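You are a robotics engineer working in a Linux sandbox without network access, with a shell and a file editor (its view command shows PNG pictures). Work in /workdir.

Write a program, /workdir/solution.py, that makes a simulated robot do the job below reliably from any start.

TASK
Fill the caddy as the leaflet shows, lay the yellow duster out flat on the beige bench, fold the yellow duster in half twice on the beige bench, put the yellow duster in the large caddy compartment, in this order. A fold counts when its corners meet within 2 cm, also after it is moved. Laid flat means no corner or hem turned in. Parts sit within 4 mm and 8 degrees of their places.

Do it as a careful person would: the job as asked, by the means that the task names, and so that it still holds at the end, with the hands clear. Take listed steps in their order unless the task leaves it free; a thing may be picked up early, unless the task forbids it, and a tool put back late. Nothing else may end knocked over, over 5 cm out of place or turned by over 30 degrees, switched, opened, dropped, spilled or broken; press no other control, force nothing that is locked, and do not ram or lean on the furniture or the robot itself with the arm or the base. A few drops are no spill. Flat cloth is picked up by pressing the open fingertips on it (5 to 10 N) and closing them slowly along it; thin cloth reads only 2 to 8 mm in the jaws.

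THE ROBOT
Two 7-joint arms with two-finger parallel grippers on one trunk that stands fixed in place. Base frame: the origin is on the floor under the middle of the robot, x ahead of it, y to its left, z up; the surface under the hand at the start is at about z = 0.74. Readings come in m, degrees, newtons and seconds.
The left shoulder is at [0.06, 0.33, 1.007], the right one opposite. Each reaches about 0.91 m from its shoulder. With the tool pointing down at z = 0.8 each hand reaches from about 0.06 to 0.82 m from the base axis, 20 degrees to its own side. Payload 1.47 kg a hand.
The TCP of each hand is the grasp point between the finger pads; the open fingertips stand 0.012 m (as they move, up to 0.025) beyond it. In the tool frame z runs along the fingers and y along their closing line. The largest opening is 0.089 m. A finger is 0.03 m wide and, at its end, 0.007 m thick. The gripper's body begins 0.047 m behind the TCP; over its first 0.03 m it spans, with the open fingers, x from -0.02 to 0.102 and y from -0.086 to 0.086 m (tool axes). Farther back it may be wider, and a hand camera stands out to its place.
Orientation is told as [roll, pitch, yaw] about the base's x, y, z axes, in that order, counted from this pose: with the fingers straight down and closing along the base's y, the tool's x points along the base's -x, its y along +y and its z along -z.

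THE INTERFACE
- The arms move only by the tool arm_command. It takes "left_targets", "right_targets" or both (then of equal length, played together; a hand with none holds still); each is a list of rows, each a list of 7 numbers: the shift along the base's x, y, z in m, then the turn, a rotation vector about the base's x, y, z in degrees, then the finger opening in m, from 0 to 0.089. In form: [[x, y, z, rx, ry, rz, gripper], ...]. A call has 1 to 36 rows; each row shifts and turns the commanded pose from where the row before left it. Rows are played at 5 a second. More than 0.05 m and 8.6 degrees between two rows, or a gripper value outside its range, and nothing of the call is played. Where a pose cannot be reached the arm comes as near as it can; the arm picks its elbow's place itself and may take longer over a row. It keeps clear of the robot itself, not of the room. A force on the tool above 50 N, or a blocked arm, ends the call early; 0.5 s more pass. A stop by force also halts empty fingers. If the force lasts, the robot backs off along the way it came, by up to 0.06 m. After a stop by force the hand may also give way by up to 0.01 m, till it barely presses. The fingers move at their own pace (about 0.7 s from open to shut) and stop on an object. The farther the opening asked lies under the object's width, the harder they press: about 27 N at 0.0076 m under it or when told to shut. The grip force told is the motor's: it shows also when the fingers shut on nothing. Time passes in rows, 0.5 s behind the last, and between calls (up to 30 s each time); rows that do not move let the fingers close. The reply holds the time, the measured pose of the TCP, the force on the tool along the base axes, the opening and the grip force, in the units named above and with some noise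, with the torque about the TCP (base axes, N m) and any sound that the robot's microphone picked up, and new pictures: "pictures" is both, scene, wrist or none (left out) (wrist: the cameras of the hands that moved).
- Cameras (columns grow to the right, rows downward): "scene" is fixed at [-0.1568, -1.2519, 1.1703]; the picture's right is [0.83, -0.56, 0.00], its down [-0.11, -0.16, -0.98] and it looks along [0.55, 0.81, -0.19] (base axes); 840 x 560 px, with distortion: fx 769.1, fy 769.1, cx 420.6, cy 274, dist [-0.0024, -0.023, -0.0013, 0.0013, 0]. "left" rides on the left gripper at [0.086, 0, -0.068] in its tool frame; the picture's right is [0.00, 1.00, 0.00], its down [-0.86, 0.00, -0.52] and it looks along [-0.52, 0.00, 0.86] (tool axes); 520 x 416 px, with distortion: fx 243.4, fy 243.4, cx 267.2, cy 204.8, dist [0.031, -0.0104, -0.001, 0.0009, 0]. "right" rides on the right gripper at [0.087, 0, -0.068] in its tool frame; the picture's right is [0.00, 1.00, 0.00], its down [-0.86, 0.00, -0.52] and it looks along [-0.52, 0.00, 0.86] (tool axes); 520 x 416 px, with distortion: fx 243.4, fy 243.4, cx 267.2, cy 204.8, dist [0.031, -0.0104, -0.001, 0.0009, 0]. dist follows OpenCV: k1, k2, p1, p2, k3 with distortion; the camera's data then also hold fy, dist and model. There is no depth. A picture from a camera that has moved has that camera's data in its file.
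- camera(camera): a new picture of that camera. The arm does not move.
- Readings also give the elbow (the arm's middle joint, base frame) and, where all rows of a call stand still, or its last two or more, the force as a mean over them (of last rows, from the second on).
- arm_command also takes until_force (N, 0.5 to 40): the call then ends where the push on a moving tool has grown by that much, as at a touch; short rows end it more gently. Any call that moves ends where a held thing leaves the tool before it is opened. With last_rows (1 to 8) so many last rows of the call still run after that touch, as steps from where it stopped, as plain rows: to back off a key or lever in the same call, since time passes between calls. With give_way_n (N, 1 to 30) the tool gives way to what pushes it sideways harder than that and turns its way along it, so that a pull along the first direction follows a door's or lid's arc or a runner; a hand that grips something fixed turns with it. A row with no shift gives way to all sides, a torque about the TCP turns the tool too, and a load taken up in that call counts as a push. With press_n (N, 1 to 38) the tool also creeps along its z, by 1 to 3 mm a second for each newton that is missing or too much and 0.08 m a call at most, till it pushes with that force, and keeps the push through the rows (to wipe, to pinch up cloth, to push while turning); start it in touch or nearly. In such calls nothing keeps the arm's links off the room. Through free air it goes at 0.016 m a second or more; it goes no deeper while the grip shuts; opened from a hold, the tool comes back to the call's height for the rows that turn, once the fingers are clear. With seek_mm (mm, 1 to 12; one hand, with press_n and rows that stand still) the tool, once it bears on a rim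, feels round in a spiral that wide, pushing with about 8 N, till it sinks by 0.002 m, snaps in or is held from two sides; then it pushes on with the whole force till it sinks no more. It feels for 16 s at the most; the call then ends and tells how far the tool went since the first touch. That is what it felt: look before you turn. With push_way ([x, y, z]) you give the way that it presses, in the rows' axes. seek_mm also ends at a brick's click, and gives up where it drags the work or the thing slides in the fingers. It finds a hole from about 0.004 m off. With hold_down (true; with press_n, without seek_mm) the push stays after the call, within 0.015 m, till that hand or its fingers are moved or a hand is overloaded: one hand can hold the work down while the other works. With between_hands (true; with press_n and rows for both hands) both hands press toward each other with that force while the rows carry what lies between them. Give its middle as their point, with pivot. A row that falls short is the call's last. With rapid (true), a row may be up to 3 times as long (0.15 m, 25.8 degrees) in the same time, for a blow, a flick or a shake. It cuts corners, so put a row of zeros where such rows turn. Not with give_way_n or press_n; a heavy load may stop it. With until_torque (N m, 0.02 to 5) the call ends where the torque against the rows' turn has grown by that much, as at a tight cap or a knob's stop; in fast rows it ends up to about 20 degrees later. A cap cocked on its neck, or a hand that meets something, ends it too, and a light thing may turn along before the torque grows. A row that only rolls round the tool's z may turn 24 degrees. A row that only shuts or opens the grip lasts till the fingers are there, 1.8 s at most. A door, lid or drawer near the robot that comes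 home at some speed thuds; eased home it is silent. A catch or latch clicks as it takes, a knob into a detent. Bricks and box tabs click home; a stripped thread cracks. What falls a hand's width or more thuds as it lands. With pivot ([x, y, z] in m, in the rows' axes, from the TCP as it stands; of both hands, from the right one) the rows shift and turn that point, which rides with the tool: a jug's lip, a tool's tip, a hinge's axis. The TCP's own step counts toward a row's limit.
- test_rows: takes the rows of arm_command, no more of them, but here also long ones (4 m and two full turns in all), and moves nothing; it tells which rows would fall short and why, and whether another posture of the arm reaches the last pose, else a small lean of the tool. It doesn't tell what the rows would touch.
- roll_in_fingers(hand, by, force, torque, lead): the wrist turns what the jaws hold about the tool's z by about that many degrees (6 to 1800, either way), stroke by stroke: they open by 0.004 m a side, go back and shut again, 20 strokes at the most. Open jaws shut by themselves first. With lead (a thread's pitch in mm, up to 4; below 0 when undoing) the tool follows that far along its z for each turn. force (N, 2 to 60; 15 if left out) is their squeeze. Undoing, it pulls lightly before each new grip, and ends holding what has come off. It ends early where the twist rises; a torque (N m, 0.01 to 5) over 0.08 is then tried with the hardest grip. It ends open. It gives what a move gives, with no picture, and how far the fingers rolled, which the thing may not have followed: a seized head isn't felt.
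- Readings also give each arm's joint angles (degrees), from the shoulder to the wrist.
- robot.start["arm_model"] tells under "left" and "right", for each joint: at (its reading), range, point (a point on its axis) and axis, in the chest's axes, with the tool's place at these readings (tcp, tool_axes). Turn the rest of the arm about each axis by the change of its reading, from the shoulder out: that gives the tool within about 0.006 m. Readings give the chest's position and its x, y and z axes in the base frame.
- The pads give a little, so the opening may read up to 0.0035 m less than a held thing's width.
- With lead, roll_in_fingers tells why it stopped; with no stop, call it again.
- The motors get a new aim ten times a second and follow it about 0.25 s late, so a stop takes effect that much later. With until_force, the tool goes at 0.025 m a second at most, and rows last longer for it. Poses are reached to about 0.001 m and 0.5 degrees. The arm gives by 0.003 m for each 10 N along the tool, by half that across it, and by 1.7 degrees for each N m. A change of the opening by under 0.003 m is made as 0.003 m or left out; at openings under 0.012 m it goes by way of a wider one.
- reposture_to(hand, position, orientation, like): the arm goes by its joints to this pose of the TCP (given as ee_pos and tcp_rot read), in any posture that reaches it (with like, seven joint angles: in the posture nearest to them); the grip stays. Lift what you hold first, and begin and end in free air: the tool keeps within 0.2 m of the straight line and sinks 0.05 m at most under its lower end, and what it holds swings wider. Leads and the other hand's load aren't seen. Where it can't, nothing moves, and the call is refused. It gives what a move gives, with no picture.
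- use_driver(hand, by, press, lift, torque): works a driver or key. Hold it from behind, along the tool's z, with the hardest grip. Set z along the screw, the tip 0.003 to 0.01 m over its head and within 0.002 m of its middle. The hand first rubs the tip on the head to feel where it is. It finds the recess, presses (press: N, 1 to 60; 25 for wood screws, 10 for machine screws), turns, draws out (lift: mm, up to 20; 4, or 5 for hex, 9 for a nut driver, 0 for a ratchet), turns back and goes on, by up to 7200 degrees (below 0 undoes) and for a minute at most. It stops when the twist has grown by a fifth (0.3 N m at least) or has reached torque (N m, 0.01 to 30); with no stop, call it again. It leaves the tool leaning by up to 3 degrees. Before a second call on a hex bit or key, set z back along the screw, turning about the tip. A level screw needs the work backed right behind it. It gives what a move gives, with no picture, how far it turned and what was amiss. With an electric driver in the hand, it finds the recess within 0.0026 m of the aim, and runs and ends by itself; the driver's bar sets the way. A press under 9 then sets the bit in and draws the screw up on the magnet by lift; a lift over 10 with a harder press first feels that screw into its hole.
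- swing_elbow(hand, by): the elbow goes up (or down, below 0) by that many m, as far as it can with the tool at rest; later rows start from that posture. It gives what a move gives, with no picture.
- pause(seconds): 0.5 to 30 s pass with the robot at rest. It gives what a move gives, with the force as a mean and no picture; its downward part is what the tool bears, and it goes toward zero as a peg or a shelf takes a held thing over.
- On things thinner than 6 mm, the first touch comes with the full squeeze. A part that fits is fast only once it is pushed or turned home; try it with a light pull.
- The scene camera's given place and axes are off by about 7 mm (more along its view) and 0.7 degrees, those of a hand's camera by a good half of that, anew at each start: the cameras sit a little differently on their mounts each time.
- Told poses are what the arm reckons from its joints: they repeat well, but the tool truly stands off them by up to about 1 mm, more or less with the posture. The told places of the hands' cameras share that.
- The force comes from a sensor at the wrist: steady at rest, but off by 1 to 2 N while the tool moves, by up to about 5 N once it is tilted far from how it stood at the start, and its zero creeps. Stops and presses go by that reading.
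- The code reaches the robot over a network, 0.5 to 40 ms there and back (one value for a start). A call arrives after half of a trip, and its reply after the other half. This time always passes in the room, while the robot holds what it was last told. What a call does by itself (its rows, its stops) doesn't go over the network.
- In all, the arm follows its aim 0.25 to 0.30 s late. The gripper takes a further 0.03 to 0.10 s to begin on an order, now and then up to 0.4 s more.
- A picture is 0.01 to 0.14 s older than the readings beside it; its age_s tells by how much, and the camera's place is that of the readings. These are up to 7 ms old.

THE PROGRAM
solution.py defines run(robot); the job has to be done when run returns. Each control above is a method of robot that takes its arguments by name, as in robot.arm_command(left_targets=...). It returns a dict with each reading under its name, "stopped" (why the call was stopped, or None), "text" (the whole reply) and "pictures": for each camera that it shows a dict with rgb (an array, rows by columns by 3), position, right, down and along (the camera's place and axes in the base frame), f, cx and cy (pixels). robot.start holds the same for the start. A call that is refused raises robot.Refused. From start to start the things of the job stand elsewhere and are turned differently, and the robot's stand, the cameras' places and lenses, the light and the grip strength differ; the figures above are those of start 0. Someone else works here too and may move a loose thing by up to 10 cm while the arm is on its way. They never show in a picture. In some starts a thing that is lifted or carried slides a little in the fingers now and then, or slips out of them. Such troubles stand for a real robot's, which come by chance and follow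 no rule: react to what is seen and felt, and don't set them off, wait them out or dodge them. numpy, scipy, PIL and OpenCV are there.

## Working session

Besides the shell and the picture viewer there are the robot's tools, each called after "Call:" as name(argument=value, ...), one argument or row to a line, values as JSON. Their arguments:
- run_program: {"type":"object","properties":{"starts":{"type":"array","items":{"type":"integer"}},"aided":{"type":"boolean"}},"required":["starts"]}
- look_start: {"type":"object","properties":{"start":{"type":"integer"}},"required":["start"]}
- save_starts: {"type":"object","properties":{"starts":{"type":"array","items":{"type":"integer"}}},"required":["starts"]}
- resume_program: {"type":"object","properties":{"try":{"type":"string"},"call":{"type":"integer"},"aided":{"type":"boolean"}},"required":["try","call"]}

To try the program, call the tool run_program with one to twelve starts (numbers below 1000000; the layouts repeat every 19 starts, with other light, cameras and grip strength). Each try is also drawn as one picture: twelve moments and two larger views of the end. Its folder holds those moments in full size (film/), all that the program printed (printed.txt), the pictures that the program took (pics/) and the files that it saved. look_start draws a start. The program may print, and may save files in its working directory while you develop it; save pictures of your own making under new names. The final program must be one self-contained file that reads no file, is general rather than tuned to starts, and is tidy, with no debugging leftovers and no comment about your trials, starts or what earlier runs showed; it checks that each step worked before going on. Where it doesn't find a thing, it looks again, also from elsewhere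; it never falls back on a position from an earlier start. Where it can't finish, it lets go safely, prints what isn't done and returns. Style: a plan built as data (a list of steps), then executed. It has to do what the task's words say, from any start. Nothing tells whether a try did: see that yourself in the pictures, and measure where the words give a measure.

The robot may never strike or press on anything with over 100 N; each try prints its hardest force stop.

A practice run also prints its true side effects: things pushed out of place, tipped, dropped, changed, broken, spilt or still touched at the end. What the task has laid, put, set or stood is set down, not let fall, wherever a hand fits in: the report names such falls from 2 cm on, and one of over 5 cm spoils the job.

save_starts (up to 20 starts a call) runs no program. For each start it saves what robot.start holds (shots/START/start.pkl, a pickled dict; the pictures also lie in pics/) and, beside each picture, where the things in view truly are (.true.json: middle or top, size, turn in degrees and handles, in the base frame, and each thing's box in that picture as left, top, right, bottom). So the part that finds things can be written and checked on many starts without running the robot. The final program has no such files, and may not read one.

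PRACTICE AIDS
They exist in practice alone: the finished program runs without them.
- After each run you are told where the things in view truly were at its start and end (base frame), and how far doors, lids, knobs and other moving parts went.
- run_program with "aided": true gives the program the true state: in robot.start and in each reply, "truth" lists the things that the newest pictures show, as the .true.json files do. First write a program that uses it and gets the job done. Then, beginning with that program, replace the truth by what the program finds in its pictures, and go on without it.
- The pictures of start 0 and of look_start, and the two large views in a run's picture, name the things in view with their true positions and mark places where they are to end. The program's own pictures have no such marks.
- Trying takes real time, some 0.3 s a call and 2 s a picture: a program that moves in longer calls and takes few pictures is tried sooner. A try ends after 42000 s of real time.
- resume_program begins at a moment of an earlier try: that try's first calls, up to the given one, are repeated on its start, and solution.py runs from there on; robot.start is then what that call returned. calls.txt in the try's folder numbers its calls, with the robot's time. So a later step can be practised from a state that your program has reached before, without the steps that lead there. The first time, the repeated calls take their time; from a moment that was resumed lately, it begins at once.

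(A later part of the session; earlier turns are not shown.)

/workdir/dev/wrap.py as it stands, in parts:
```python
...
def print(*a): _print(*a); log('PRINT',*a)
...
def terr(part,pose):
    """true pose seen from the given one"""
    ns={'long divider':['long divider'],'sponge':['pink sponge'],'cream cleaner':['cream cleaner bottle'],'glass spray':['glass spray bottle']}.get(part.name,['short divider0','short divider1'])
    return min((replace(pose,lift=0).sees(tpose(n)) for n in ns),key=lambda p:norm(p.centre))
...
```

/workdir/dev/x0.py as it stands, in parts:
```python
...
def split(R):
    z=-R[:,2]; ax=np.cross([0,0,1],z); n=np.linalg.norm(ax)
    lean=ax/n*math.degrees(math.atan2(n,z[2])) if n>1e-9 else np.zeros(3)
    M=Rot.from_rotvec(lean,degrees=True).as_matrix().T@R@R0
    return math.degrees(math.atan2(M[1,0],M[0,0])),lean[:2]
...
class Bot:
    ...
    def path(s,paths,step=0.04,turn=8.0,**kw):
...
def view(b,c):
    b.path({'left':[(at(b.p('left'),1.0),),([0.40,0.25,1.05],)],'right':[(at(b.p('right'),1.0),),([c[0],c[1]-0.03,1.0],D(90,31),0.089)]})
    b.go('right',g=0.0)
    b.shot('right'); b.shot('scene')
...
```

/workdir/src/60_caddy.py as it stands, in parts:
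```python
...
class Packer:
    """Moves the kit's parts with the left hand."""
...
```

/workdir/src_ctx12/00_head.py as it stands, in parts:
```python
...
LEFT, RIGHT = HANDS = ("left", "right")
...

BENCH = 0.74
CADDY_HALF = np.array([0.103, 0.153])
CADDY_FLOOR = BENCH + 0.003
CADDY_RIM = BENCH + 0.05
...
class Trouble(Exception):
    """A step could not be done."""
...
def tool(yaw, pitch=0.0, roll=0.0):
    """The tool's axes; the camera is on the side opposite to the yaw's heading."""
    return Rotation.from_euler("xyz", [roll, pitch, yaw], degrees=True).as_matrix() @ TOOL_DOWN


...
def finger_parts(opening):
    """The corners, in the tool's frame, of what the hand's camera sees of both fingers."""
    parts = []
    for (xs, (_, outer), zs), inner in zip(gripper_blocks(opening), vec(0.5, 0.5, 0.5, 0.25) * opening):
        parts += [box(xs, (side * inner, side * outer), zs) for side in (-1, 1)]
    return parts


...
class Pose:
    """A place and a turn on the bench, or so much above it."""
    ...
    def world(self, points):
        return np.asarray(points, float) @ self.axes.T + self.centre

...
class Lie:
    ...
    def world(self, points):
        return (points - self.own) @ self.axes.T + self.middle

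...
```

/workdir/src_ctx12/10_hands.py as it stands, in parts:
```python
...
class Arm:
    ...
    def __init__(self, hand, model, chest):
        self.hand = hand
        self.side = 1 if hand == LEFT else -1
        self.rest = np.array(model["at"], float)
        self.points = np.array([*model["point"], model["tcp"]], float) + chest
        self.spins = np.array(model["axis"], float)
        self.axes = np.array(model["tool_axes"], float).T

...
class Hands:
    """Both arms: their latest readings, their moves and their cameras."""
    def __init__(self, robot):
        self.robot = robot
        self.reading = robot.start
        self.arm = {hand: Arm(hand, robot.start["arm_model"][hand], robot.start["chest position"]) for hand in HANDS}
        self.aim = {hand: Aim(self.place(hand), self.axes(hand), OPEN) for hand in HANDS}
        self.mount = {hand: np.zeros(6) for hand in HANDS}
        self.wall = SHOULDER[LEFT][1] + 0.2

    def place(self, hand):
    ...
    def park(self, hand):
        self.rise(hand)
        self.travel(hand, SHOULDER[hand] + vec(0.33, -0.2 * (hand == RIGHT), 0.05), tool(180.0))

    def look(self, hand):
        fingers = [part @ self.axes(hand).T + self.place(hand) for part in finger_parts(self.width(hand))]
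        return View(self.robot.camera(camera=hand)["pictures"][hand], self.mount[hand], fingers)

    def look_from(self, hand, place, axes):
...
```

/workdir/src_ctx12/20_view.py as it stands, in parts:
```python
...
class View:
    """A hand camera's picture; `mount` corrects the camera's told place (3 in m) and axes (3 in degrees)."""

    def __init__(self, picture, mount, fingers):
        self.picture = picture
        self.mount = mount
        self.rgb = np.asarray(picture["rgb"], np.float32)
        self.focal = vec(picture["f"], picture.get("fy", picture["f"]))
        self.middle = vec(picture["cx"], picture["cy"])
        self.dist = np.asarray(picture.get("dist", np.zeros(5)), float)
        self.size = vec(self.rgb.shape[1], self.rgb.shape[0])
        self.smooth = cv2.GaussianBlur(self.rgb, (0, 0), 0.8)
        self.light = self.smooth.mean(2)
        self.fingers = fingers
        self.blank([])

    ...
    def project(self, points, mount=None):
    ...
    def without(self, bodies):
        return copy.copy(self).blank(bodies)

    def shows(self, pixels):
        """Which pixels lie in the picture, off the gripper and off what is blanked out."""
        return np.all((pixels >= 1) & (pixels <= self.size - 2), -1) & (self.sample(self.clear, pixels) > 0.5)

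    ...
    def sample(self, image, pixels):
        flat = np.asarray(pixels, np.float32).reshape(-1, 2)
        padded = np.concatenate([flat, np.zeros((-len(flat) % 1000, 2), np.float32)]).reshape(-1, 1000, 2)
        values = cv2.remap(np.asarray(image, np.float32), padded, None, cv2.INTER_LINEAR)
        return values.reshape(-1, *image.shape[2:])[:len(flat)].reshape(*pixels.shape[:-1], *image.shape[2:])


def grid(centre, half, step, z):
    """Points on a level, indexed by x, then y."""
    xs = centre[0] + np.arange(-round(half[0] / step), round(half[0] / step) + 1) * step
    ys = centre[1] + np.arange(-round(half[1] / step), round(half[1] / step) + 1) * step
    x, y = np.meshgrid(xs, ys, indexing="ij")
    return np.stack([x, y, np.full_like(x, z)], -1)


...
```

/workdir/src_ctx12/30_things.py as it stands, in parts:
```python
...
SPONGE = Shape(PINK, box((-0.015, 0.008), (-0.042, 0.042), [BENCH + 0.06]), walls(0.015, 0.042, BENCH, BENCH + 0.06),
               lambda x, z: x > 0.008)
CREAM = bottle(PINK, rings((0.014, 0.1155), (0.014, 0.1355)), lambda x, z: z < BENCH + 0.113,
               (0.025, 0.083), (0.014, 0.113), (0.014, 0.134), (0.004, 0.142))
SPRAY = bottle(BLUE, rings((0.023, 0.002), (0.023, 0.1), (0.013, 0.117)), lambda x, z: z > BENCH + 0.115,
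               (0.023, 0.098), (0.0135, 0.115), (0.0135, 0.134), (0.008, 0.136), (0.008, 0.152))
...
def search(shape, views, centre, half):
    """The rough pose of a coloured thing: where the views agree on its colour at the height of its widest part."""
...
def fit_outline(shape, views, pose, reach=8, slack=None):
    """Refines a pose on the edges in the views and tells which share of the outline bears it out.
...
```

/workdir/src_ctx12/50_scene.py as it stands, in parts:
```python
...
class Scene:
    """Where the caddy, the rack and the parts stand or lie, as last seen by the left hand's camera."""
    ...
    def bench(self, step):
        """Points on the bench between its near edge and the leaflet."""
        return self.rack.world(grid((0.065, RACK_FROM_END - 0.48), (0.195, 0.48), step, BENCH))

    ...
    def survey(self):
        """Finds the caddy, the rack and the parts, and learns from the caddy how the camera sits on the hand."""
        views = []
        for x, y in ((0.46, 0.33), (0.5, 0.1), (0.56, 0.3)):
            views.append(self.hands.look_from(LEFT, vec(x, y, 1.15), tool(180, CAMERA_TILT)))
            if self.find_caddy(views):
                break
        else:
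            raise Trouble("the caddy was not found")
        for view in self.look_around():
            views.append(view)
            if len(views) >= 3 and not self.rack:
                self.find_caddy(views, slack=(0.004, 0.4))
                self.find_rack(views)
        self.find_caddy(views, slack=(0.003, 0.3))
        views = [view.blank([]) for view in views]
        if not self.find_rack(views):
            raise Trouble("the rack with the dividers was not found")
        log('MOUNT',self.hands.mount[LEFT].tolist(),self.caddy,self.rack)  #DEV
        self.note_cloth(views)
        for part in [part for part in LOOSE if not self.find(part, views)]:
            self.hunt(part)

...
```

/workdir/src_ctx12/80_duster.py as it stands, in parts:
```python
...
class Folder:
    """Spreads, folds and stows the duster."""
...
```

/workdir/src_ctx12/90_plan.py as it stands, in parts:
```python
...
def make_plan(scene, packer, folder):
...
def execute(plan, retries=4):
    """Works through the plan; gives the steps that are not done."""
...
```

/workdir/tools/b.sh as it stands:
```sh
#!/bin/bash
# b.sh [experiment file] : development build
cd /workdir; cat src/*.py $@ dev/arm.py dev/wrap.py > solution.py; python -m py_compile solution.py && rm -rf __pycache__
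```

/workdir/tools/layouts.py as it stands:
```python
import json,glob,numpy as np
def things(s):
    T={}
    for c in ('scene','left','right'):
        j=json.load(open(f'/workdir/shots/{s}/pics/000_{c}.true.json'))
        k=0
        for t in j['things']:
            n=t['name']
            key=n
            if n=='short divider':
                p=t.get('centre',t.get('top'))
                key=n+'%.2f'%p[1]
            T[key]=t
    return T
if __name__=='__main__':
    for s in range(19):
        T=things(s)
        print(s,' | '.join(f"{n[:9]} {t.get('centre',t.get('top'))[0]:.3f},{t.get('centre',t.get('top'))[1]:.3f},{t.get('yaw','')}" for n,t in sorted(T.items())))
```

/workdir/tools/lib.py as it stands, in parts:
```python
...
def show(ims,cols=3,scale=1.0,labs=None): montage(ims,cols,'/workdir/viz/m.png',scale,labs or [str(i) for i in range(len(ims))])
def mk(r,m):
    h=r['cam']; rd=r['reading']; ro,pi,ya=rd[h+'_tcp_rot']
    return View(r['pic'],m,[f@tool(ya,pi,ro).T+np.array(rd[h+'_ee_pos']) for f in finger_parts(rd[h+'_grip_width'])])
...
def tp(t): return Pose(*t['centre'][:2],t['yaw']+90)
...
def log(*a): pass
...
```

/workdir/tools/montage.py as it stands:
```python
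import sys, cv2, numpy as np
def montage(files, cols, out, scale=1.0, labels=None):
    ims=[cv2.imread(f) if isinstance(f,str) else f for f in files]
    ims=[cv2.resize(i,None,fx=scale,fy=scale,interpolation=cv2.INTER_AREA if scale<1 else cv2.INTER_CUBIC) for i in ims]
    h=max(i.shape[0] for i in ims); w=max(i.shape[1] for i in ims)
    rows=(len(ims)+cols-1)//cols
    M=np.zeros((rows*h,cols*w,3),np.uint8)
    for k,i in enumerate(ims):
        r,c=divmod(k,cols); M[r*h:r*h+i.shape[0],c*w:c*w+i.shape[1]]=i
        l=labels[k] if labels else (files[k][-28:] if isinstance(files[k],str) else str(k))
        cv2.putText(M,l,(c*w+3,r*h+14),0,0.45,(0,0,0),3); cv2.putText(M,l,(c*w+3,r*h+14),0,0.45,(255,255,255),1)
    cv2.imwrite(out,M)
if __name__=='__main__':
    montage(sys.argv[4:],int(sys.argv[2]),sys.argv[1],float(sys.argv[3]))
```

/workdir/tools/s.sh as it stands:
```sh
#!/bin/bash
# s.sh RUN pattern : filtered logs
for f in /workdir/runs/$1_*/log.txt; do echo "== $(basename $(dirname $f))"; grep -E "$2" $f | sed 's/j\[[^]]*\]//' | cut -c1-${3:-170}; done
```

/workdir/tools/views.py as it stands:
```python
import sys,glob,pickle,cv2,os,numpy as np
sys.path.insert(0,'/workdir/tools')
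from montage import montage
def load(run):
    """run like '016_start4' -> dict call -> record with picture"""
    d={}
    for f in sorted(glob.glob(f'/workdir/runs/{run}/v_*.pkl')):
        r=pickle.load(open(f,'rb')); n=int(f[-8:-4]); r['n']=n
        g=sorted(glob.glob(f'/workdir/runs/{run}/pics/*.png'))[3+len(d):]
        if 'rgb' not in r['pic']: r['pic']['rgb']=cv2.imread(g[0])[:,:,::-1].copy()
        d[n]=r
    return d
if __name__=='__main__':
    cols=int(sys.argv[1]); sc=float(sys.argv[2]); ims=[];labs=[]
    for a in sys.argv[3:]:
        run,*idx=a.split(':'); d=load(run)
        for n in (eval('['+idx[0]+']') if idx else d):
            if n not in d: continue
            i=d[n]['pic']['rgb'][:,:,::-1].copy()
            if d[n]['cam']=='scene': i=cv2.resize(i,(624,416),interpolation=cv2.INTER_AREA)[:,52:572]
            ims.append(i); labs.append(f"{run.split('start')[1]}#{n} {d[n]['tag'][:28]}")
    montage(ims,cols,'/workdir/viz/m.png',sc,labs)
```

View /workdir/viz/m.png

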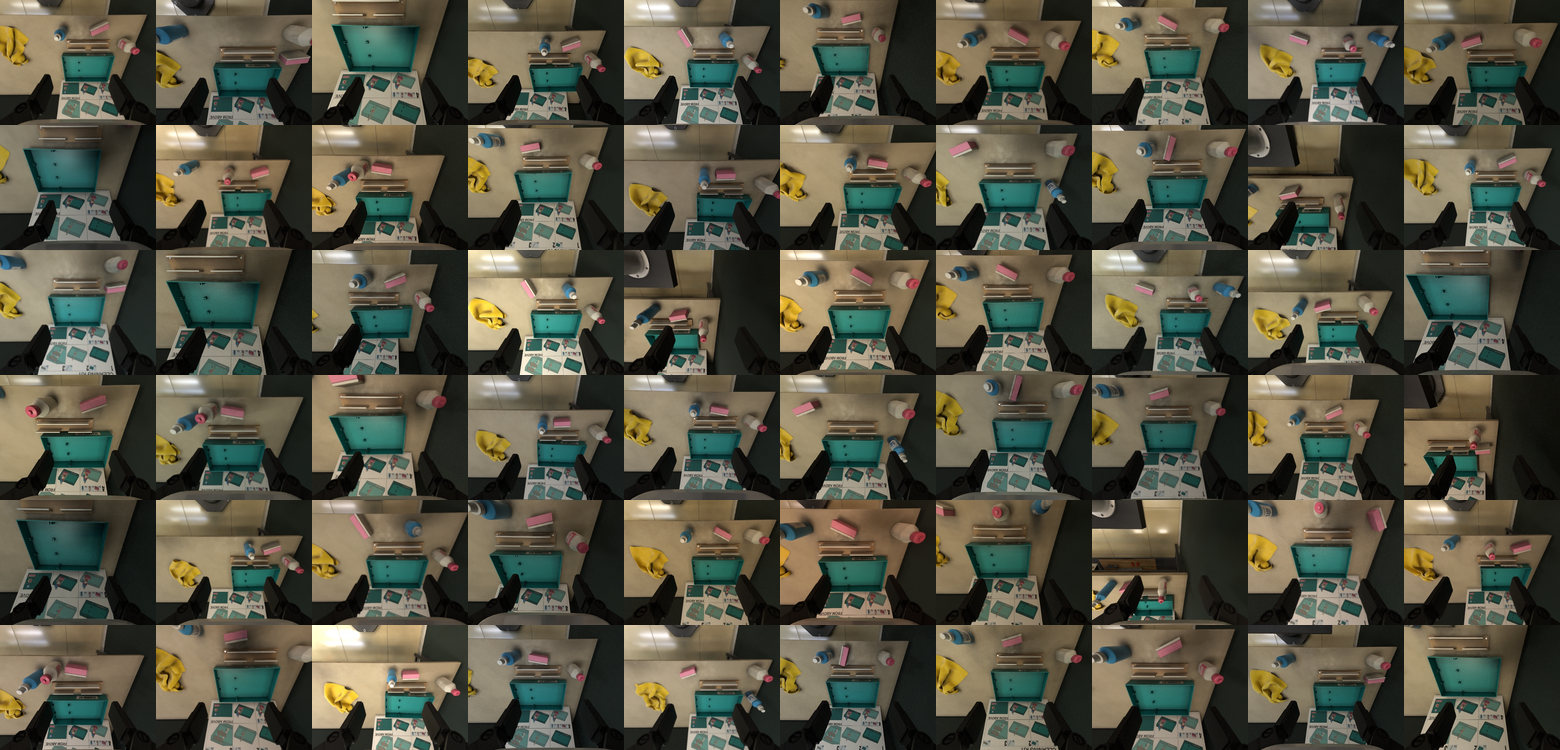

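```bash
cd /workdir && cat > tools/casts.py <<'E'
from lib import *
import os
rows=[]
for k in [*range(19),*range(300,360)]:
    s=pickle.load(open(f'/workdir/shots/{k}/start.pkl','rb'))
    T={}
    for c in ('scene','left','right'):
        j=json.load(open(f'/workdir/shots/{k}/pics/000_{c}.true.json'))
        for t in (j if isinstance(j,list) else j['things']): T[t['name']]=t
    cad=tp(T['caddy']); out=[k]
    for h in HANDS:
        v=View(s['pictures'][h],np.zeros(6),[f@tool(*s[h+'_tcp_rot'][::-1]).T+np.array(s[h+'_ee_pos']) for f in finger_parts(0.089)])
        P=cad.world(grid((-0.05,-0.22),(0.15,0.05),0.005,BENCH)).reshape(-1,3) if h==LEFT else cad.world(grid((-0.05,-0.6),(0.18,0.4),0.005,BENCH)).reshape(-1,3)
        px=v.project(P); c=np.median(v.sample(v.smooth,px)[v.shows(px)],0) if v.shows(px).sum()>30 else np.full(3,np.nan)
        out+=[c[1],np.log(c[0]/c[1]),np.log(c[2]/c[1])]
    rows.append(out)
R=np.array(rows)
for q in (0,2,10,50,90,98,100): print(q,np.nanpercentile(R[:,1:],q,axis=0).round(2))
print(R[np.argsort(R[:,3])[:5]].round(2)); print(R[np.argsort(-R[:,2])[:5]].round(2))
print(np.nanstd(R[:,2:4]-R[:,5:7],axis=0), np.nanstd(R[:,2:4],axis=0))
E
python tools/casts.py
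```

```text
0 [105.27  -0.03  -0.33 108.75  -0.07  -0.32]
2 [111.3    0.04  -0.33 114.61  -0.    -0.31]
10 [124.2    0.06  -0.29 125.79   0.04  -0.28]
50 [138.56   0.1   -0.24 146.52   0.09  -0.23]
90 [157.73   0.14  -0.18 162.67   0.12  -0.18]
98 [178.91   0.17  -0.17 180.43   0.16  -0.14]
100 [200.04   0.23  -0.15 220.96   0.17  -0.13]
[[344.   130.55   0.16  -0.33 143.57   0.13  -0.31]
 [345.   131.45   0.23  -0.33 150.35   0.08  -0.23]
 [346.   125.42   0.16  -0.33 220.96   0.09  -0.27]
 [339.   136.16   0.16  -0.31 139.67   0.14  -0.3 ]
 [325.   166.36   0.14  -0.3  155.05   0.09  -0.27]]
[[345.   131.45   0.23  -0.33 150.35   0.08  -0.23]
 [ 10.   131.31   0.18  -0.29 146.52   0.09  -0.23]
 [344.   130.55   0.16  -0.33 143.57   0.13  -0.31]
 [339.   136.16   0.16  -0.31 139.67   0.14  -0.3 ]
 [346.   125.42   0.16  -0.33 220.96   0.09  -0.27]]
[0.0477 0.0352] [0.0372 0.0414]
```

```bash
cd /workdir && cat dev/c.py; cat tools/views.py | head -30; cat > dev/s.py <<'E'

def run(robot):
    hands = Hands(robot)
    scene = Scene(hands)
    hands.park(RIGHT)
    scene.hunt=lambda part: print('HUNT',part.name)
    execute(make_plan(scene, Packer(hands, scene), Folder(hands, scene))[:1])
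    for p,q in scene.where.items(): log('WHERE',p.name,terr(p,q))
E
tools/b.sh dev/s.py; python - <<'E'
import sys; sys.path.insert(0,'tools')
exec(open('tools/casts.py').read().split('for q in')[0])
print(R[np.argsort(-R[:,3])[:4],:4].round(2)); print(R[np.argsort(R[:,2])[:3],:4].round(2)); print(R[np.argsort(R[:,1])[:3],:4].round(2)); print(R[np.argsort(-R[:,1])[:3],:4].round(2))
E
```

```text
def run(robot):
    H=Hands(robot); S=Scene(H); F=Folder(H,S)
    H.park(RIGHT)
    execute(make_plan(S,Packer(H,S),F)[:-5],1)
import sys,glob,pickle,cv2,os,numpy as np
sys.path.insert(0,'/workdir/tools')
from montage import montage
def load(run):
    """run like '016_start4' -> dict call -> record with picture"""
    d={}
    for f in sorted(glob.glob(f'/workdir/runs/{run}/v_*.pkl')):
        r=pickle.load(open(f,'rb')); n=int(f[-8:-4]); r['n']=n
        g=sorted(glob.glob(f'/workdir/runs/{run}/pics/*.png'))[3+len(d):]
        if 'rgb' not in r['pic']: r['pic']['rgb']=cv2.imread(g[0])[:,:,::-1].copy()
        d[n]=r
    return d
if __name__=='__main__':
    cols=int(sys.argv[1]); sc=float(sys.argv[2]); ims=[];labs=[]
    for a in sys.argv[3:]:
        run,*idx=a.split(':'); d=load(run)
        for n in (eval('['+idx[0]+']') if idx else d):
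            if n not in d: continue
            i=d[n]['pic']['rgb'][:,:,::-1].copy()
            if d[n]['cam']=='scene': i=cv2.resize(i,(624,416),interpolation=cv2.INTER_AREA)[:,52:572]
            ims.append(i); labs.append(f"{run.split('start')[1]}#{n} {d[n]['tag'][:28]}")
    montage(ims,cols,'/workdir/viz/m.png',sc,labs)
[[353.   138.37   0.06  -0.15]
 [320.   159.89   0.05  -0.16]
 [333.   134.77   0.07  -0.17]
 [310.   128.03   0.05  -0.17]]
[[ 13.   124.66  -0.03  -0.18]
 [ 16.   128.49   0.03  -0.21]
 [  3.   146.14   0.04  -0.2 ]]
[[309.   105.27   0.12  -0.28]
 [340.   108.04   0.07  -0.2 ]
 [337.   114.07   0.09  -0.22]]
[[323.   200.04   0.09  -0.24]
 [352.   193.65   0.12  -0.25]
 [325.   166.36   0.14  -0.3 ]]
```

Call:
run_program(
  starts=[201,345,344,353,309,323],
  aided=true,
)

```text
start 201: the program ran to its end; ended at 29 s after 22 calls; force stops 0; side effects: none; picture: runs/079_start201/film.png
truly, at the start (base frame, m): caddy middle [0.62, 0.41, 0.765], turned -90.0 degrees; long divider middle [0.444, 0.41, 0.765], turned -90.0 degrees; short divider middle [0.479, 0.476, 0.765], turned -90.0 degrees; short divider middle [0.479, 0.344, 0.765], turned -90.0 degrees; glass spray bottle middle [0.387, 0.31, 0.816], turned -43.0 degrees; cream cleaner bottle middle [0.448, 0.591, 0.811], turned 69.0 degrees; pink sponge middle [0.396, 0.421, 0.77], turned -100.0 degrees; yellow duster middle [0.525, -0.057, 0.757], its own corners [[0.58, 0.012, 0.742], [0.641, -0.052, 0.743], [0.409, -0.121, 0.741], [0.492, 0.028, 0.752]], 37% lying open; beige bench top [0.63, -0.28, 0.74], turned -90.0 degrees; large caddy compartment top [0.62, 0.464, 0.743], turned -90.0 degrees
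truly, at the end (base frame, m): caddy middle [0.62, 0.41, 0.765], turned -90.0 degrees; long divider middle [0.444, 0.41, 0.765], turned -90.0 degrees; short divider middle [0.479, 0.476, 0.765], turned -90.0 degrees; short divider middle [0.479, 0.344, 0.765], turned -90.0 degrees; glass spray bottle middle [0.387, 0.31, 0.816], turned -43.0 degrees; cream cleaner bottle middle [0.448, 0.591, 0.811], turned 69.0 degrees; pink sponge middle [0.396, 0.421, 0.77], turned -100.0 degrees; yellow duster middle [0.525, -0.057, 0.757], its own corners [[0.58, 0.012, 0.742], [0.641, -0.052, 0.743], [0.409, -0.121, 0.741], [0.492, 0.028, 0.752]], 37% lying open; beige bench top [0.63, -0.28, 0.74], turned -90.0 degrees; large caddy compartment top [0.62, 0.464, 0.743], turned -90.0 degrees; leaflet middle [0.834, 0.41, 0.873], turned -90.0 degrees
HUNT glass spray

start 345: the program ran to its end; ended at 31 s after 24 calls; force stops 0; side effects: none; picture: runs/079_start345/film.png
truly, at the start (base frame, m): caddy middle [0.561, 0.49, 0.765], turned -89.0 degrees; long divider middle [0.394, 0.46, 0.765], turned -90.0 degrees; short divider middle [0.429, 0.526, 0.765], turned -90.0 degrees; short divider middle [0.429, 0.394, 0.765], turned -90.0 degrees; glass spray bottle middle [0.333, 0.311, 0.816], turned -95.0 degrees; cream cleaner bottle middle [0.34, 0.668, 0.811], turned 144.0 degrees; pink sponge middle [0.332, 0.466, 0.77], turned -115.0 degrees; yellow duster middle [0.487, 0.067, 0.755], its own corners [[0.545, 0.135, 0.741], [0.602, 0.048, 0.741], [0.378, 0.067, 0.741], [0.434, 0.191, 0.741]], 37% lying open; beige bench top [0.58, -0.23, 0.74], turned -90.0 degrees; large caddy compartment top [0.56, 0.544, 0.743], turned -89.0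 degrees; leaflet middle [0.789, 0.489, 0.873], turned -88.0 degrees
truly, at the end (base frame, m): caddy middle [0.561, 0.49, 0.765], turned -89.0 degrees; long divider middle [0.394, 0.46, 0.765], turned -90.0 degrees; short divider middle [0.429, 0.526, 0.765], turned -90.0 degrees; short divider middle [0.429, 0.394, 0.765], turned -90.0 degrees; glass spray bottle middle [0.333, 0.311, 0.816], turned -95.0 degrees; cream cleaner bottle middle [0.34, 0.668, 0.811], turned 144.0 degrees; pink sponge middle [0.332, 0.466, 0.77], turned -115.0 degrees; yellow duster middle [0.487, 0.067, 0.755], its own corners [[0.545, 0.135, 0.741], [0.602, 0.048, 0.741], [0.378, 0.067, 0.741], [0.434, 0.191, 0.741]], 37% lying open; beige bench top [0.58, -0.23, 0.74], turned -90.0 degrees; large caddy compartment top [0.56, 0.544, 0.743], turned -89.0 degrees
HUNT glass spray

start 344: the program ran to its end; ended at 28 s after 22 calls; force stops 0; side effects: none; picture: runs/079_start344/film.png
truly, at the start (base frame, m): caddy middle [0.67, 0.46, 0.765], turned -90.0 degrees; long divider middle [0.494, 0.46, 0.765], turned -90.0 degrees; short divider middle [0.529, 0.526, 0.765], turned -90.0 degrees; short divider middle [0.529, 0.394, 0.765], turned -90.0 degrees; glass spray bottle middle [0.426, 0.304, 0.816], turned 151.0 degrees; cream cleaner bottle middle [0.435, 0.617, 0.811], turned 155.0 degrees; pink sponge middle [0.424, 0.471, 0.77], turned -117.0 degrees; yellow duster middle [0.633, 0.038, 0.753], its own corners [[0.687, 0.105, 0.741], [0.752, 0.04, 0.741], [0.507, 0.006, 0.741], [0.592, 0.151, 0.741]], 39% lying open; beige bench top [0.68, -0.23, 0.74], turned -90.0 degrees; large caddy compartment top [0.67, 0.514, 0.743], turned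 -90.0 degrees
truly, at the end (base frame, m): caddy middle [0.67, 0.46, 0.765], turned -90.0 degrees; long divider middle [0.494, 0.46, 0.765], turned -90.0 degrees; short divider middle [0.529, 0.526, 0.765], turned -90.0 degrees; short divider middle [0.529, 0.394, 0.765], turned -90.0 degrees; glass spray bottle middle [0.426, 0.304, 0.816], turned 151.0 degrees; cream cleaner bottle middle [0.435, 0.617, 0.811], turned 155.0 degrees; pink sponge middle [0.424, 0.471, 0.77], turned -117.0 degrees; yellow duster middle [0.633, 0.038, 0.753], its own corners [[0.687, 0.105, 0.741], [0.752, 0.04, 0.741], [0.507, 0.006, 0.741], [0.592, 0.151, 0.741]], 39% lying open; beige bench top [0.68, -0.23, 0.74], turned -90.0 degrees; large caddy compartment top [0.67, 0.514, 0.743], turned -90.0 degrees
HUNT glass spray

start 353: the program ran to its end; ended at 28 s after 24 calls; force stops 0; side effects: none; picture: runs/079_start353/film.png
truly, at the start (base frame, m): caddy middle [0.62, 0.41, 0.765], turned -90.0 degrees; long divider middle [0.444, 0.41, 0.765], turned -90.0 degrees; short divider middle [0.479, 0.476, 0.765], turned -90.0 degrees; short divider middle [0.479, 0.344, 0.765], turned -90.0 degrees; glass spray bottle middle [0.387, 0.31, 0.816], turned -43.0 degrees; cream cleaner bottle middle [0.448, 0.591, 0.811], turned 69.0 degrees; pink sponge middle [0.396, 0.421, 0.77], turned -100.0 degrees; yellow duster middle [0.525, -0.057, 0.757], its own corners [[0.58, 0.013, 0.742], [0.641, -0.051, 0.743], [0.409, -0.121, 0.741], [0.492, 0.028, 0.752]], 37% lying open; beige bench top [0.63, -0.28, 0.74], turned -90.0 degrees; large caddy compartment top [0.62, 0.464, 0.743], turned -90.0 degrees
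truly, at the end (base frame, m): caddy middle [0.62, 0.41, 0.765], turned -90.0 degrees; long divider middle [0.444, 0.41, 0.765], turned -90.0 degrees; short divider middle [0.479, 0.476, 0.765], turned -90.0 degrees; short divider middle [0.479, 0.344, 0.765], turned -90.0 degrees; glass spray bottle middle [0.387, 0.31, 0.816], turned -43.0 degrees; cream cleaner bottle middle [0.448, 0.591, 0.811], turned 69.0 degrees; pink sponge middle [0.396, 0.421, 0.77], turned -100.0 degrees; yellow duster middle [0.525, -0.057, 0.757], its own corners [[0.58, 0.013, 0.742], [0.641, -0.051, 0.743], [0.409, -0.121, 0.741], [0.492, 0.028, 0.752]], 37% lying open; beige bench top [0.63, -0.28, 0.74], turned -90.0 degrees; large caddy compartment top [0.62, 0.464, 0.743], turned -90.0 degrees; leaflet middle [0.834, 0.41, 0.873], turned -90.0 degrees

start 309: the program ran to its end; ended at 29 s after 22 calls; force stops 0; side effects: none; picture: runs/079_start309/film.png
truly, at the start (base frame, m): caddy middle [0.709, 0.44, 0.765], turned -89.0 degrees; long divider middle [0.544, 0.41, 0.765], turned -90.0 degrees; short divider middle [0.579, 0.476, 0.765], turned -90.0 degrees; short divider middle [0.579, 0.344, 0.765], turned -90.0 degrees; glass spray bottle middle [0.477, 0.217, 0.816], turned 55.0 degrees; cream cleaner bottle middle [0.463, 0.535, 0.811], turned -171.0 degrees; pink sponge middle [0.485, 0.324, 0.77], turned -73.0 degrees; yellow duster middle [0.657, -0.019, 0.756], its own corners [[0.739, 0.042, 0.741], [0.768, -0.059, 0.741], [0.52, -0.045, 0.741], [0.643, 0.101, 0.741]], 40% lying open; beige bench top [0.73, -0.28, 0.74], turned -90.0 degrees; large caddy compartment top [0.708, 0.494, 0.743], turned -89.0 degrees
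truly, at the end (base frame, m): caddy middle [0.709, 0.44, 0.765], turned -89.0 degrees; long divider middle [0.544, 0.41, 0.765], turned -90.0 degrees; short divider middle [0.579, 0.476, 0.765], turned -90.0 degrees; short divider middle [0.579, 0.344, 0.765], turned -90.0 degrees; glass spray bottle middle [0.477, 0.217, 0.816], turned 55.0 degrees; cream cleaner bottle middle [0.463, 0.535, 0.811], turned -171.0 degrees; pink sponge middle [0.485, 0.324, 0.77], turned -73.0 degrees; yellow duster middle [0.657, -0.019, 0.756], its own corners [[0.739, 0.042, 0.741], [0.768, -0.059, 0.741], [0.52, -0.045, 0.741], [0.643, 0.101, 0.741]], 40% lying open; beige bench top [0.73, -0.28, 0.74], turned -90.0 degrees; large caddy compartment top [0.708, 0.494, 0.743], turned -89.0 degrees

start 323: the program ran to its end; ended at 28 s after 22 calls; force stops 0; side effects: none; picture: runs/079_start323/film.png
truly, at the start (base frame, m): caddy middle [0.663, 0.255, 0.765], turned -90.0 degrees; long divider middle [0.494, 0.26, 0.765], turned -90.0 degrees; short divider middle [0.529, 0.326, 0.765], turned -90.0 degrees; short divider middle [0.529, 0.194, 0.765], turned -90.0 degrees; glass spray bottle middle [0.418, 0.305, 0.816], turned 104.0 degrees; cream cleaner bottle middle [0.545, 0.462, 0.811], turned -123.0 degrees; pink sponge middle [0.414, 0.114, 0.77], turned 27.0 degrees; yellow duster middle [0.604, -0.171, 0.756], its own corners [[0.657, -0.091, 0.742], [0.719, -0.166, 0.741], [0.494, -0.203, 0.741], [0.604, -0.07, 0.745]], 33% lying open; beige bench top [0.68, -0.43, 0.74], turned -90.0 degrees; large caddy compartment top [0.663, 0.309, 0.743], turned -90.0 degrees
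truly, at the end (base frame, m): caddy middle [0.663, 0.255, 0.765], turned -90.0 degrees; long divider middle [0.494, 0.26, 0.765], turned -90.0 degrees; short divider middle [0.529, 0.326, 0.765], turned -90.0 degrees; short divider middle [0.529, 0.194, 0.765], turned -90.0 degrees; glass spray bottle middle [0.418, 0.305, 0.816], turned 104.0 degrees; cream cleaner bottle middle [0.545, 0.462, 0.811], turned -123.0 degrees; pink sponge middle [0.414, 0.114, 0.77], turned 27.0 degrees; yellow duster middle [0.604, -0.171, 0.756], its own corners [[0.657, -0.091, 0.742], [0.719, -0.166, 0.741], [0.494, -0.203, 0.741], [0.604, -0.07, 0.745]], 33% lying open; beige bench top [0.68, -0.43, 0.74], turned -90.0 degrees; large caddy compartment top [0.663, 0.309, 0.743], turned -90.0 degrees
```

```bash
cd /workdir && tools/s.sh 076 '^(WHERE|PRINT|caddy)' 120 | tr '\n' ';' | sed 's/==/\n==/g'
```

```text
== 076_*;grep: /workdir/runs/076_*/log.txt: No such file or directory
```

```bash
cd /workdir && python - <<'E'
import sys; sys.path.insert(0,'tools'); from sub import sub
sub('00_head.py',("""BENCH = 0.74
""","""BENCH = 0.74
BEIGE = np.array([1.1, 1.0, 0.8])
"""))
sub('10_hands.py',("""        self.mount = {hand: np.zeros(6) for hand in HANDS}
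""","""        self.mount = {hand: np.zeros(6) for hand in HANDS}
        self.gains = {hand: np.ones(3) for hand in HANDS}
"""),("""        return View(self.robot.camera(camera=hand)["pictures"][hand], self.mount[hand], fingers)
""","""        return View(self.robot.camera(camera=hand)["pictures"][hand], self.mount[hand], self.gains[hand], fingers)

    def balance(self, hand, view, bench):
        \"\"\"Takes the colour cast out of the camera's pictures, by points that mostly lie on bare bench.\"\"\"
        pixels = view.project(bench)
        if view.shows(pixels).any():
            colour = np.median(view.sample(view.smooth, pixels)[view.shows(pixels)], 0)
            self.gains[hand] *= BEIGE * colour[1] / colour
"""))
sub('20_view.py',("""    def __init__(self, picture, mount, fingers):""","""    def __init__(self, picture, mount, gains, fingers):"""),
("""        self.rgb = np.asarray(picture["rgb"], np.float32)""","""        self.rgb = np.float32(picture["rgb"] * gains)"""))
sub('50_scene.py',("""            raise Trouble("the caddy was not found")
        for view in""","""            raise Trouble("the caddy was not found")
        self.hands.balance(LEFT, views[-1], self.caddy.world(grid((-0.02, -0.22), (0.12, 0.05), 0.005, BENCH)))
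        views = [self.hands.look(LEFT)]
        for view in"""))
E
sed -i 's/def mk(r,m):/def mk(r,m,g=np.ones(3)):/; s/return View(r\[.pic.\],m,/return View(r["pic"],m,g,/' tools/lib.py
cat > tools/surv.py <<'E'
from lib import *
import os,re
seen=set()
def score(shape,views,centre,half):
    global best_match
    out=[]; bm=best_match
    def spy(*a): r=bm(*a); out.append(r[0]); return r
    best_match=spy; p=search(shape,views,centre,half); best_match=bm
    return p,out[0]
for d in sorted(glob.glob('/workdir/runs/0[5-9]*'),reverse=True):
    run=os.path.basename(d); k=run.split('start')[-1]
    if k in seen or not os.path.exists(d+'/log.txt'): continue
    m=re.search(r'MOUNT (\[.*?\]) \((.*?)\) \((.*?)\)',open(d+'/log.txt').read())
    if not m: continue
    R=[]
    fs=sorted(glob.glob(d+'/v_*.pkl')); pics=sorted(glob.glob(d+'/pics/*.png'))[3:]
    for f,g in zip(fs[:9],pics):
        r=pickle.load(open(f,'rb'))
        if 'survey' not in r['tag'] or 'hunt' in r['tag']: break
        if 'rgb' not in r['pic']: r['pic']['rgb']=cv2.imread(g)[:,:,::-1].copy()
        R.append(r)
    if len(R)<4 or not R[0]['truth']: continue
    seen.add(k); mount=np.array(eval(m[1])); cad,rack=[Pose(x/1000,y/1000,a) for x,y,a in map(eval,(m[2],m[3]))]
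    T={t['name']:t for r in R for t in r['truth']}
    v=mk(R[0],mount); px=v.project(cad.world(grid((-0.02,-0.22),(0.12,0.05),0.005,BENCH))); c=np.median(v.sample(v.smooth,px)[v.shows(px)],0)
    line=f"{k:4} {np.log(c[0]/c[1]):.2f} {np.log(c[2]/c[1]):.2f} {c[1]:3.0f}"
    for g in (np.ones(3),BEIGE*c[1]/c):
        V=[mk(r,mount,g) for r in R]; line+=' |'
        for sh,n in ((SPONGE,'pink sponge'),(CREAM,'cream cleaner bottle'),(SPRAY,'glass spray bottle')):
            W=V if sh is SPONGE else [x.without([tp(T['pink sponge']).world(SPONGE.body)]) for x in V]
            p,s=score(sh,W,(rack.x+0.03,rack.y-0.12),(0.2,0.42)); sup=fit_outline(sh,W,p,5)[1] if p else 0
            line+=f" {s:.2f}/{sup:.2f}"
    print(line,flush=True)
E
python tools/surv.py
```

```text
Traceback (most recent call last):
  File "/workdir/tools/surv.py", line 31, in <module>
    p,s=score(sh,W,(rack.x+0.03,rack.y-0.12),(0.2,0.42)); sup=fit_outline(sh,W,p,5)[1] if p else 0
        ~~~~~^^^^^^^^^^^^^^^^^^^^^^^^^^^^^^^^^^^^^^^^^^^
  File "/workdir/tools/surv.py", line 9, in score
    return p,out[0]
             ~~~^^^
IndexError: list index out of range
```

```bash
cd /workdir && sed -i 's/    global best_match/    import lib/; s/bm=best_match/bm=lib.best_match/; s/    best_match=spy; p=search(shape,views,centre,half); best_match=bm/    lib.best_match=spy; p=search(shape,views,centre,half); lib.best_match=bm/' tools/surv.py && python tools/surv.py | sort -k3
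```

```text
353  0.05 -0.14 158 | 1.05/0.96 1.22/0.97 0.51/0.70 | 1.03/0.97 1.22/0.97 0.40/0.75
130  0.02 -0.15 153 | 0.98/0.88 1.22/0.90 0.63/0.64 | 1.03/0.89 1.23/0.90 0.55/0.64
125  0.05 -0.15 169 | 1.05/0.97 1.20/0.97 0.47/0.76 | 1.04/0.97 1.20/0.97 0.38/0.77
158  0.04 -0.16 118 | 1.02/0.52 1.22/0.96 0.70/0.72 | 1.02/0.53 1.22/0.96 0.65/0.73
153  0.07 -0.17 135 | 1.05/0.88 1.23/1.00 0.55/0.79 | 1.04/0.88 1.23/1.00 0.50/0.80
127  0.07 -0.17 140 | 1.08/0.98 1.24/0.85 0.45/0.70 | 1.07/0.98 1.24/0.86 0.36/0.74
106  0.05 -0.17 147 | 0.97/0.85 1.19/0.88 0.43/0.77 | 0.99/0.85 1.19/0.88 0.37/0.79
161  0.05 -0.18 135 | 1.02/0.96 1.21/1.00 0.67/0.71 | 1.05/0.96 1.21/1.00 0.61/0.73
131  0.07 -0.18 165 | 1.13/0.98 1.22/0.87 0.56/0.77 | 1.13/0.98 1.22/0.87 0.51/0.78
110  0.07 -0.18 192 | 1.11/0.87 1.19/1.00 0.45/0.76 | 1.10/0.86 1.19/1.00 0.38/0.78
126  0.06 -0.19 101 | 1.05/0.97 1.16/0.86 0.73/0.78 | 1.05/0.97 1.16/0.86 0.70/0.76
154  0.07 -0.19 147 | 1.04/0.91 1.20/0.94 0.52/0.78 | 1.04/0.91 1.20/0.94 0.46/0.80
101  0.07 -0.19 164 | 1.04/0.54 1.20/0.84 0.64/0.71 | 1.04/0.53 1.20/0.85 0.60/0.71
135  0.07 -0.19 173 | 1.02/0.91 1.20/0.95 0.46/0.75 | 1.02/0.91 1.20/0.95 0.41/0.77
137  0.08 -0.20 150 | 1.03/0.87 1.22/0.80 0.55/0.86 | 1.02/0.88 1.22/0.81 0.51/0.85
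103  0.08 -0.20 177 | 1.07/0.99 1.21/0.79 0.44/0.67 | 1.06/0.99 1.20/0.79 0.40/0.67
111  0.14 -0.21 135 | 1.09/0.91 1.25/1.00 0.55/0.71 | 1.04/0.89 1.24/1.00 0.54/0.71
134  0.07 -0.21 149 | 1.03/0.91 1.23/1.00 0.53/0.80 | 1.06/0.91 1.23/1.00 0.52/0.80
162  0.07 -0.21 155 | 1.07/0.99 1.20/0.98 0.39/0.85 | 1.10/0.99 1.20/0.98 0.36/0.85
123  0.09 -0.21 158 | 1.02/0.96 1.21/1.00 0.58/0.69 | 1.01/0.96 1.21/1.00 0.55/0.70
105  0.02 -0.22 133 | 0.95/0.96 1.19/1.00 0.38/0.81 | 1.10/0.97 1.19/0.99 0.35/0.81
141  0.10 -0.22 140 | 1.07/0.98 1.21/0.84 0.38/0.67 | 1.05/0.98 1.20/0.84 0.38/0.67
108  0.07 -0.22 147 | 1.06/0.98 1.21/0.90 0.41/0.67 | 1.09/0.99 1.21/0.90 0.40/0.68
151  0.06 -0.22 149 | 1.10/0.91 1.22/0.94 0.46/0.81 | 1.13/0.94 1.21/0.94 0.45/0.81
100  0.12 -0.22 152 | 1.08/0.99 1.23/0.86 0.52/0.75 | 1.05/0.98 1.23/0.86 0.53/0.75
104  0.08 -0.22 155 | 1.03/0.97 1.21/1.00 0.60/0.74 | 1.06/0.97 1.21/1.00 0.59/0.75
128  0.13 -0.23 145 | 1.06/0.94 1.22/1.00 0.47/0.75 | 1.05/0.93 1.22/1.00 0.49/0.75
136  0.12 -0.23 149 | 1.07/0.94 1.23/1.00 0.43/0.88 | 1.03/0.92 1.22/1.00 0.45/0.87
133  0.11 -0.23 159 | 1.00/0.89 1.24/0.90 0.44/0.69 | 0.98/0.88 1.24/0.90 0.45/0.69
132  0.12 -0.23 159 | 1.12/0.92 1.19/0.95 0.38/0.80 | 1.09/0.90 1.20/0.95 0.40/0.79
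121  0.08 -0.23 162 | 1.04/0.89 1.24/0.88 0.39/0.75 | 1.06/0.89 1.25/0.88 0.39/0.75
160  0.10 -0.23 167 | 1.06/0.99 1.21/0.87 0.39/0.65 | 1.07/0.99 1.21/0.86 0.40/0.65
323  0.09 -0.23 199 | 0.79/0.88 1.25/0.92 0.45/0.68 | 0.86/0.88 1.25/0.92 0.45/0.68
155  0.08 -0.24 124 | 1.00/0.90 1.23/1.00 0.42/0.84 | 1.04/0.91 1.24/1.00 0.46/0.84
157  0.10 -0.24 127 | 1.04/0.99 1.21/0.89 0.52/0.73 | 1.06/0.99 1.21/0.89 0.54/0.73
124  0.09 -0.24 128 | 1.08/0.97 1.20/0.95 0.43/0.80 | 1.10/0.98 1.20/0.95 0.46/0.80
156  0.13 -0.24 136 | 1.09/0.91 1.23/0.85 0.51/0.89 | 1.06/0.91 1.22/0.85 0.53/0.89
150  0.04 -0.24 151 | 0.90/0.95 1.20/0.85 0.46/0.72 | 1.11/0.96 1.21/0.84 0.48/0.71
140  0.10 -0.25 144 | 1.06/0.89 1.25/0.91 0.41/0.79 | 1.07/0.89 1.25/0.89 0.44/0.78
152  0.12 -0.25 151 | 1.02/0.89 1.25/0.92 0.41/0.71 | 1.01/0.88 1.25/0.92 0.45/0.71
102  0.15 -0.25 160 | 1.10/0.88 1.25/0.87 0.49/0.73 | 1.04/0.87 1.24/0.88 0.55/0.71
159  0.08 -0.25 166 | 0.97/0.89 1.19/0.78 0.43/0.74 | 1.02/0.89 1.20/0.78 0.46/0.73
139  0.11 -0.25 166 | 1.01/0.53 1.22/0.91 0.57/0.69 | 1.01/0.53 1.22/0.91 0.63/0.68
120  0.15 -0.26 133 | 1.05/0.54 1.23/0.88 0.47/0.71 | 1.05/0.54 1.23/0.88 0.60/0.70
107  0.11 -0.26 147 | 1.02/0.98 1.15/0.87 0.71/0.76 | 1.04/0.98 1.15/0.87 0.76/0.79
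129  0.11 -0.26 162 | 1.12/0.91 1.21/1.00 0.34/0.85 | 1.12/0.93 1.21/1.00 0.41/0.85
309  0.11 -0.27 120 | 1.02/0.98 1.22/0.88 0.42/0.77 | 1.06/0.98 1.22/0.87 0.51/0.76
201  0.15 -0.28 136 | 1.05/0.97 1.22/0.97 0.22/0.00 | 1.03/0.97 1.22/0.97 0.35/0.73
138  0.10 -0.28 160 | 0.97/0.97 1.25/0.86 0.38/0.75 | 1.04/0.98 1.25/0.84 0.50/0.73
122  0.15 -0.29 157 | 1.11/0.99 1.19/0.86 0.25/0.69 | 1.09/0.98 1.19/0.84 0.43/0.66
109  0.14 -0.29 159 | 1.06/0.88 1.20/0.93 0.26/0.71 | 1.06/0.88 1.20/0.93 0.43/0.69
345  0.21 -0.30 139 | 1.15/0.96 1.24/1.00 0.19/0.00 | 1.05/0.95 1.23/1.00 0.44/0.88
344  0.15 -0.33 135 | 1.02/0.89 1.20/0.98 0.12/0.00 | 1.03/0.90 1.20/0.98 0.47/0.74
```

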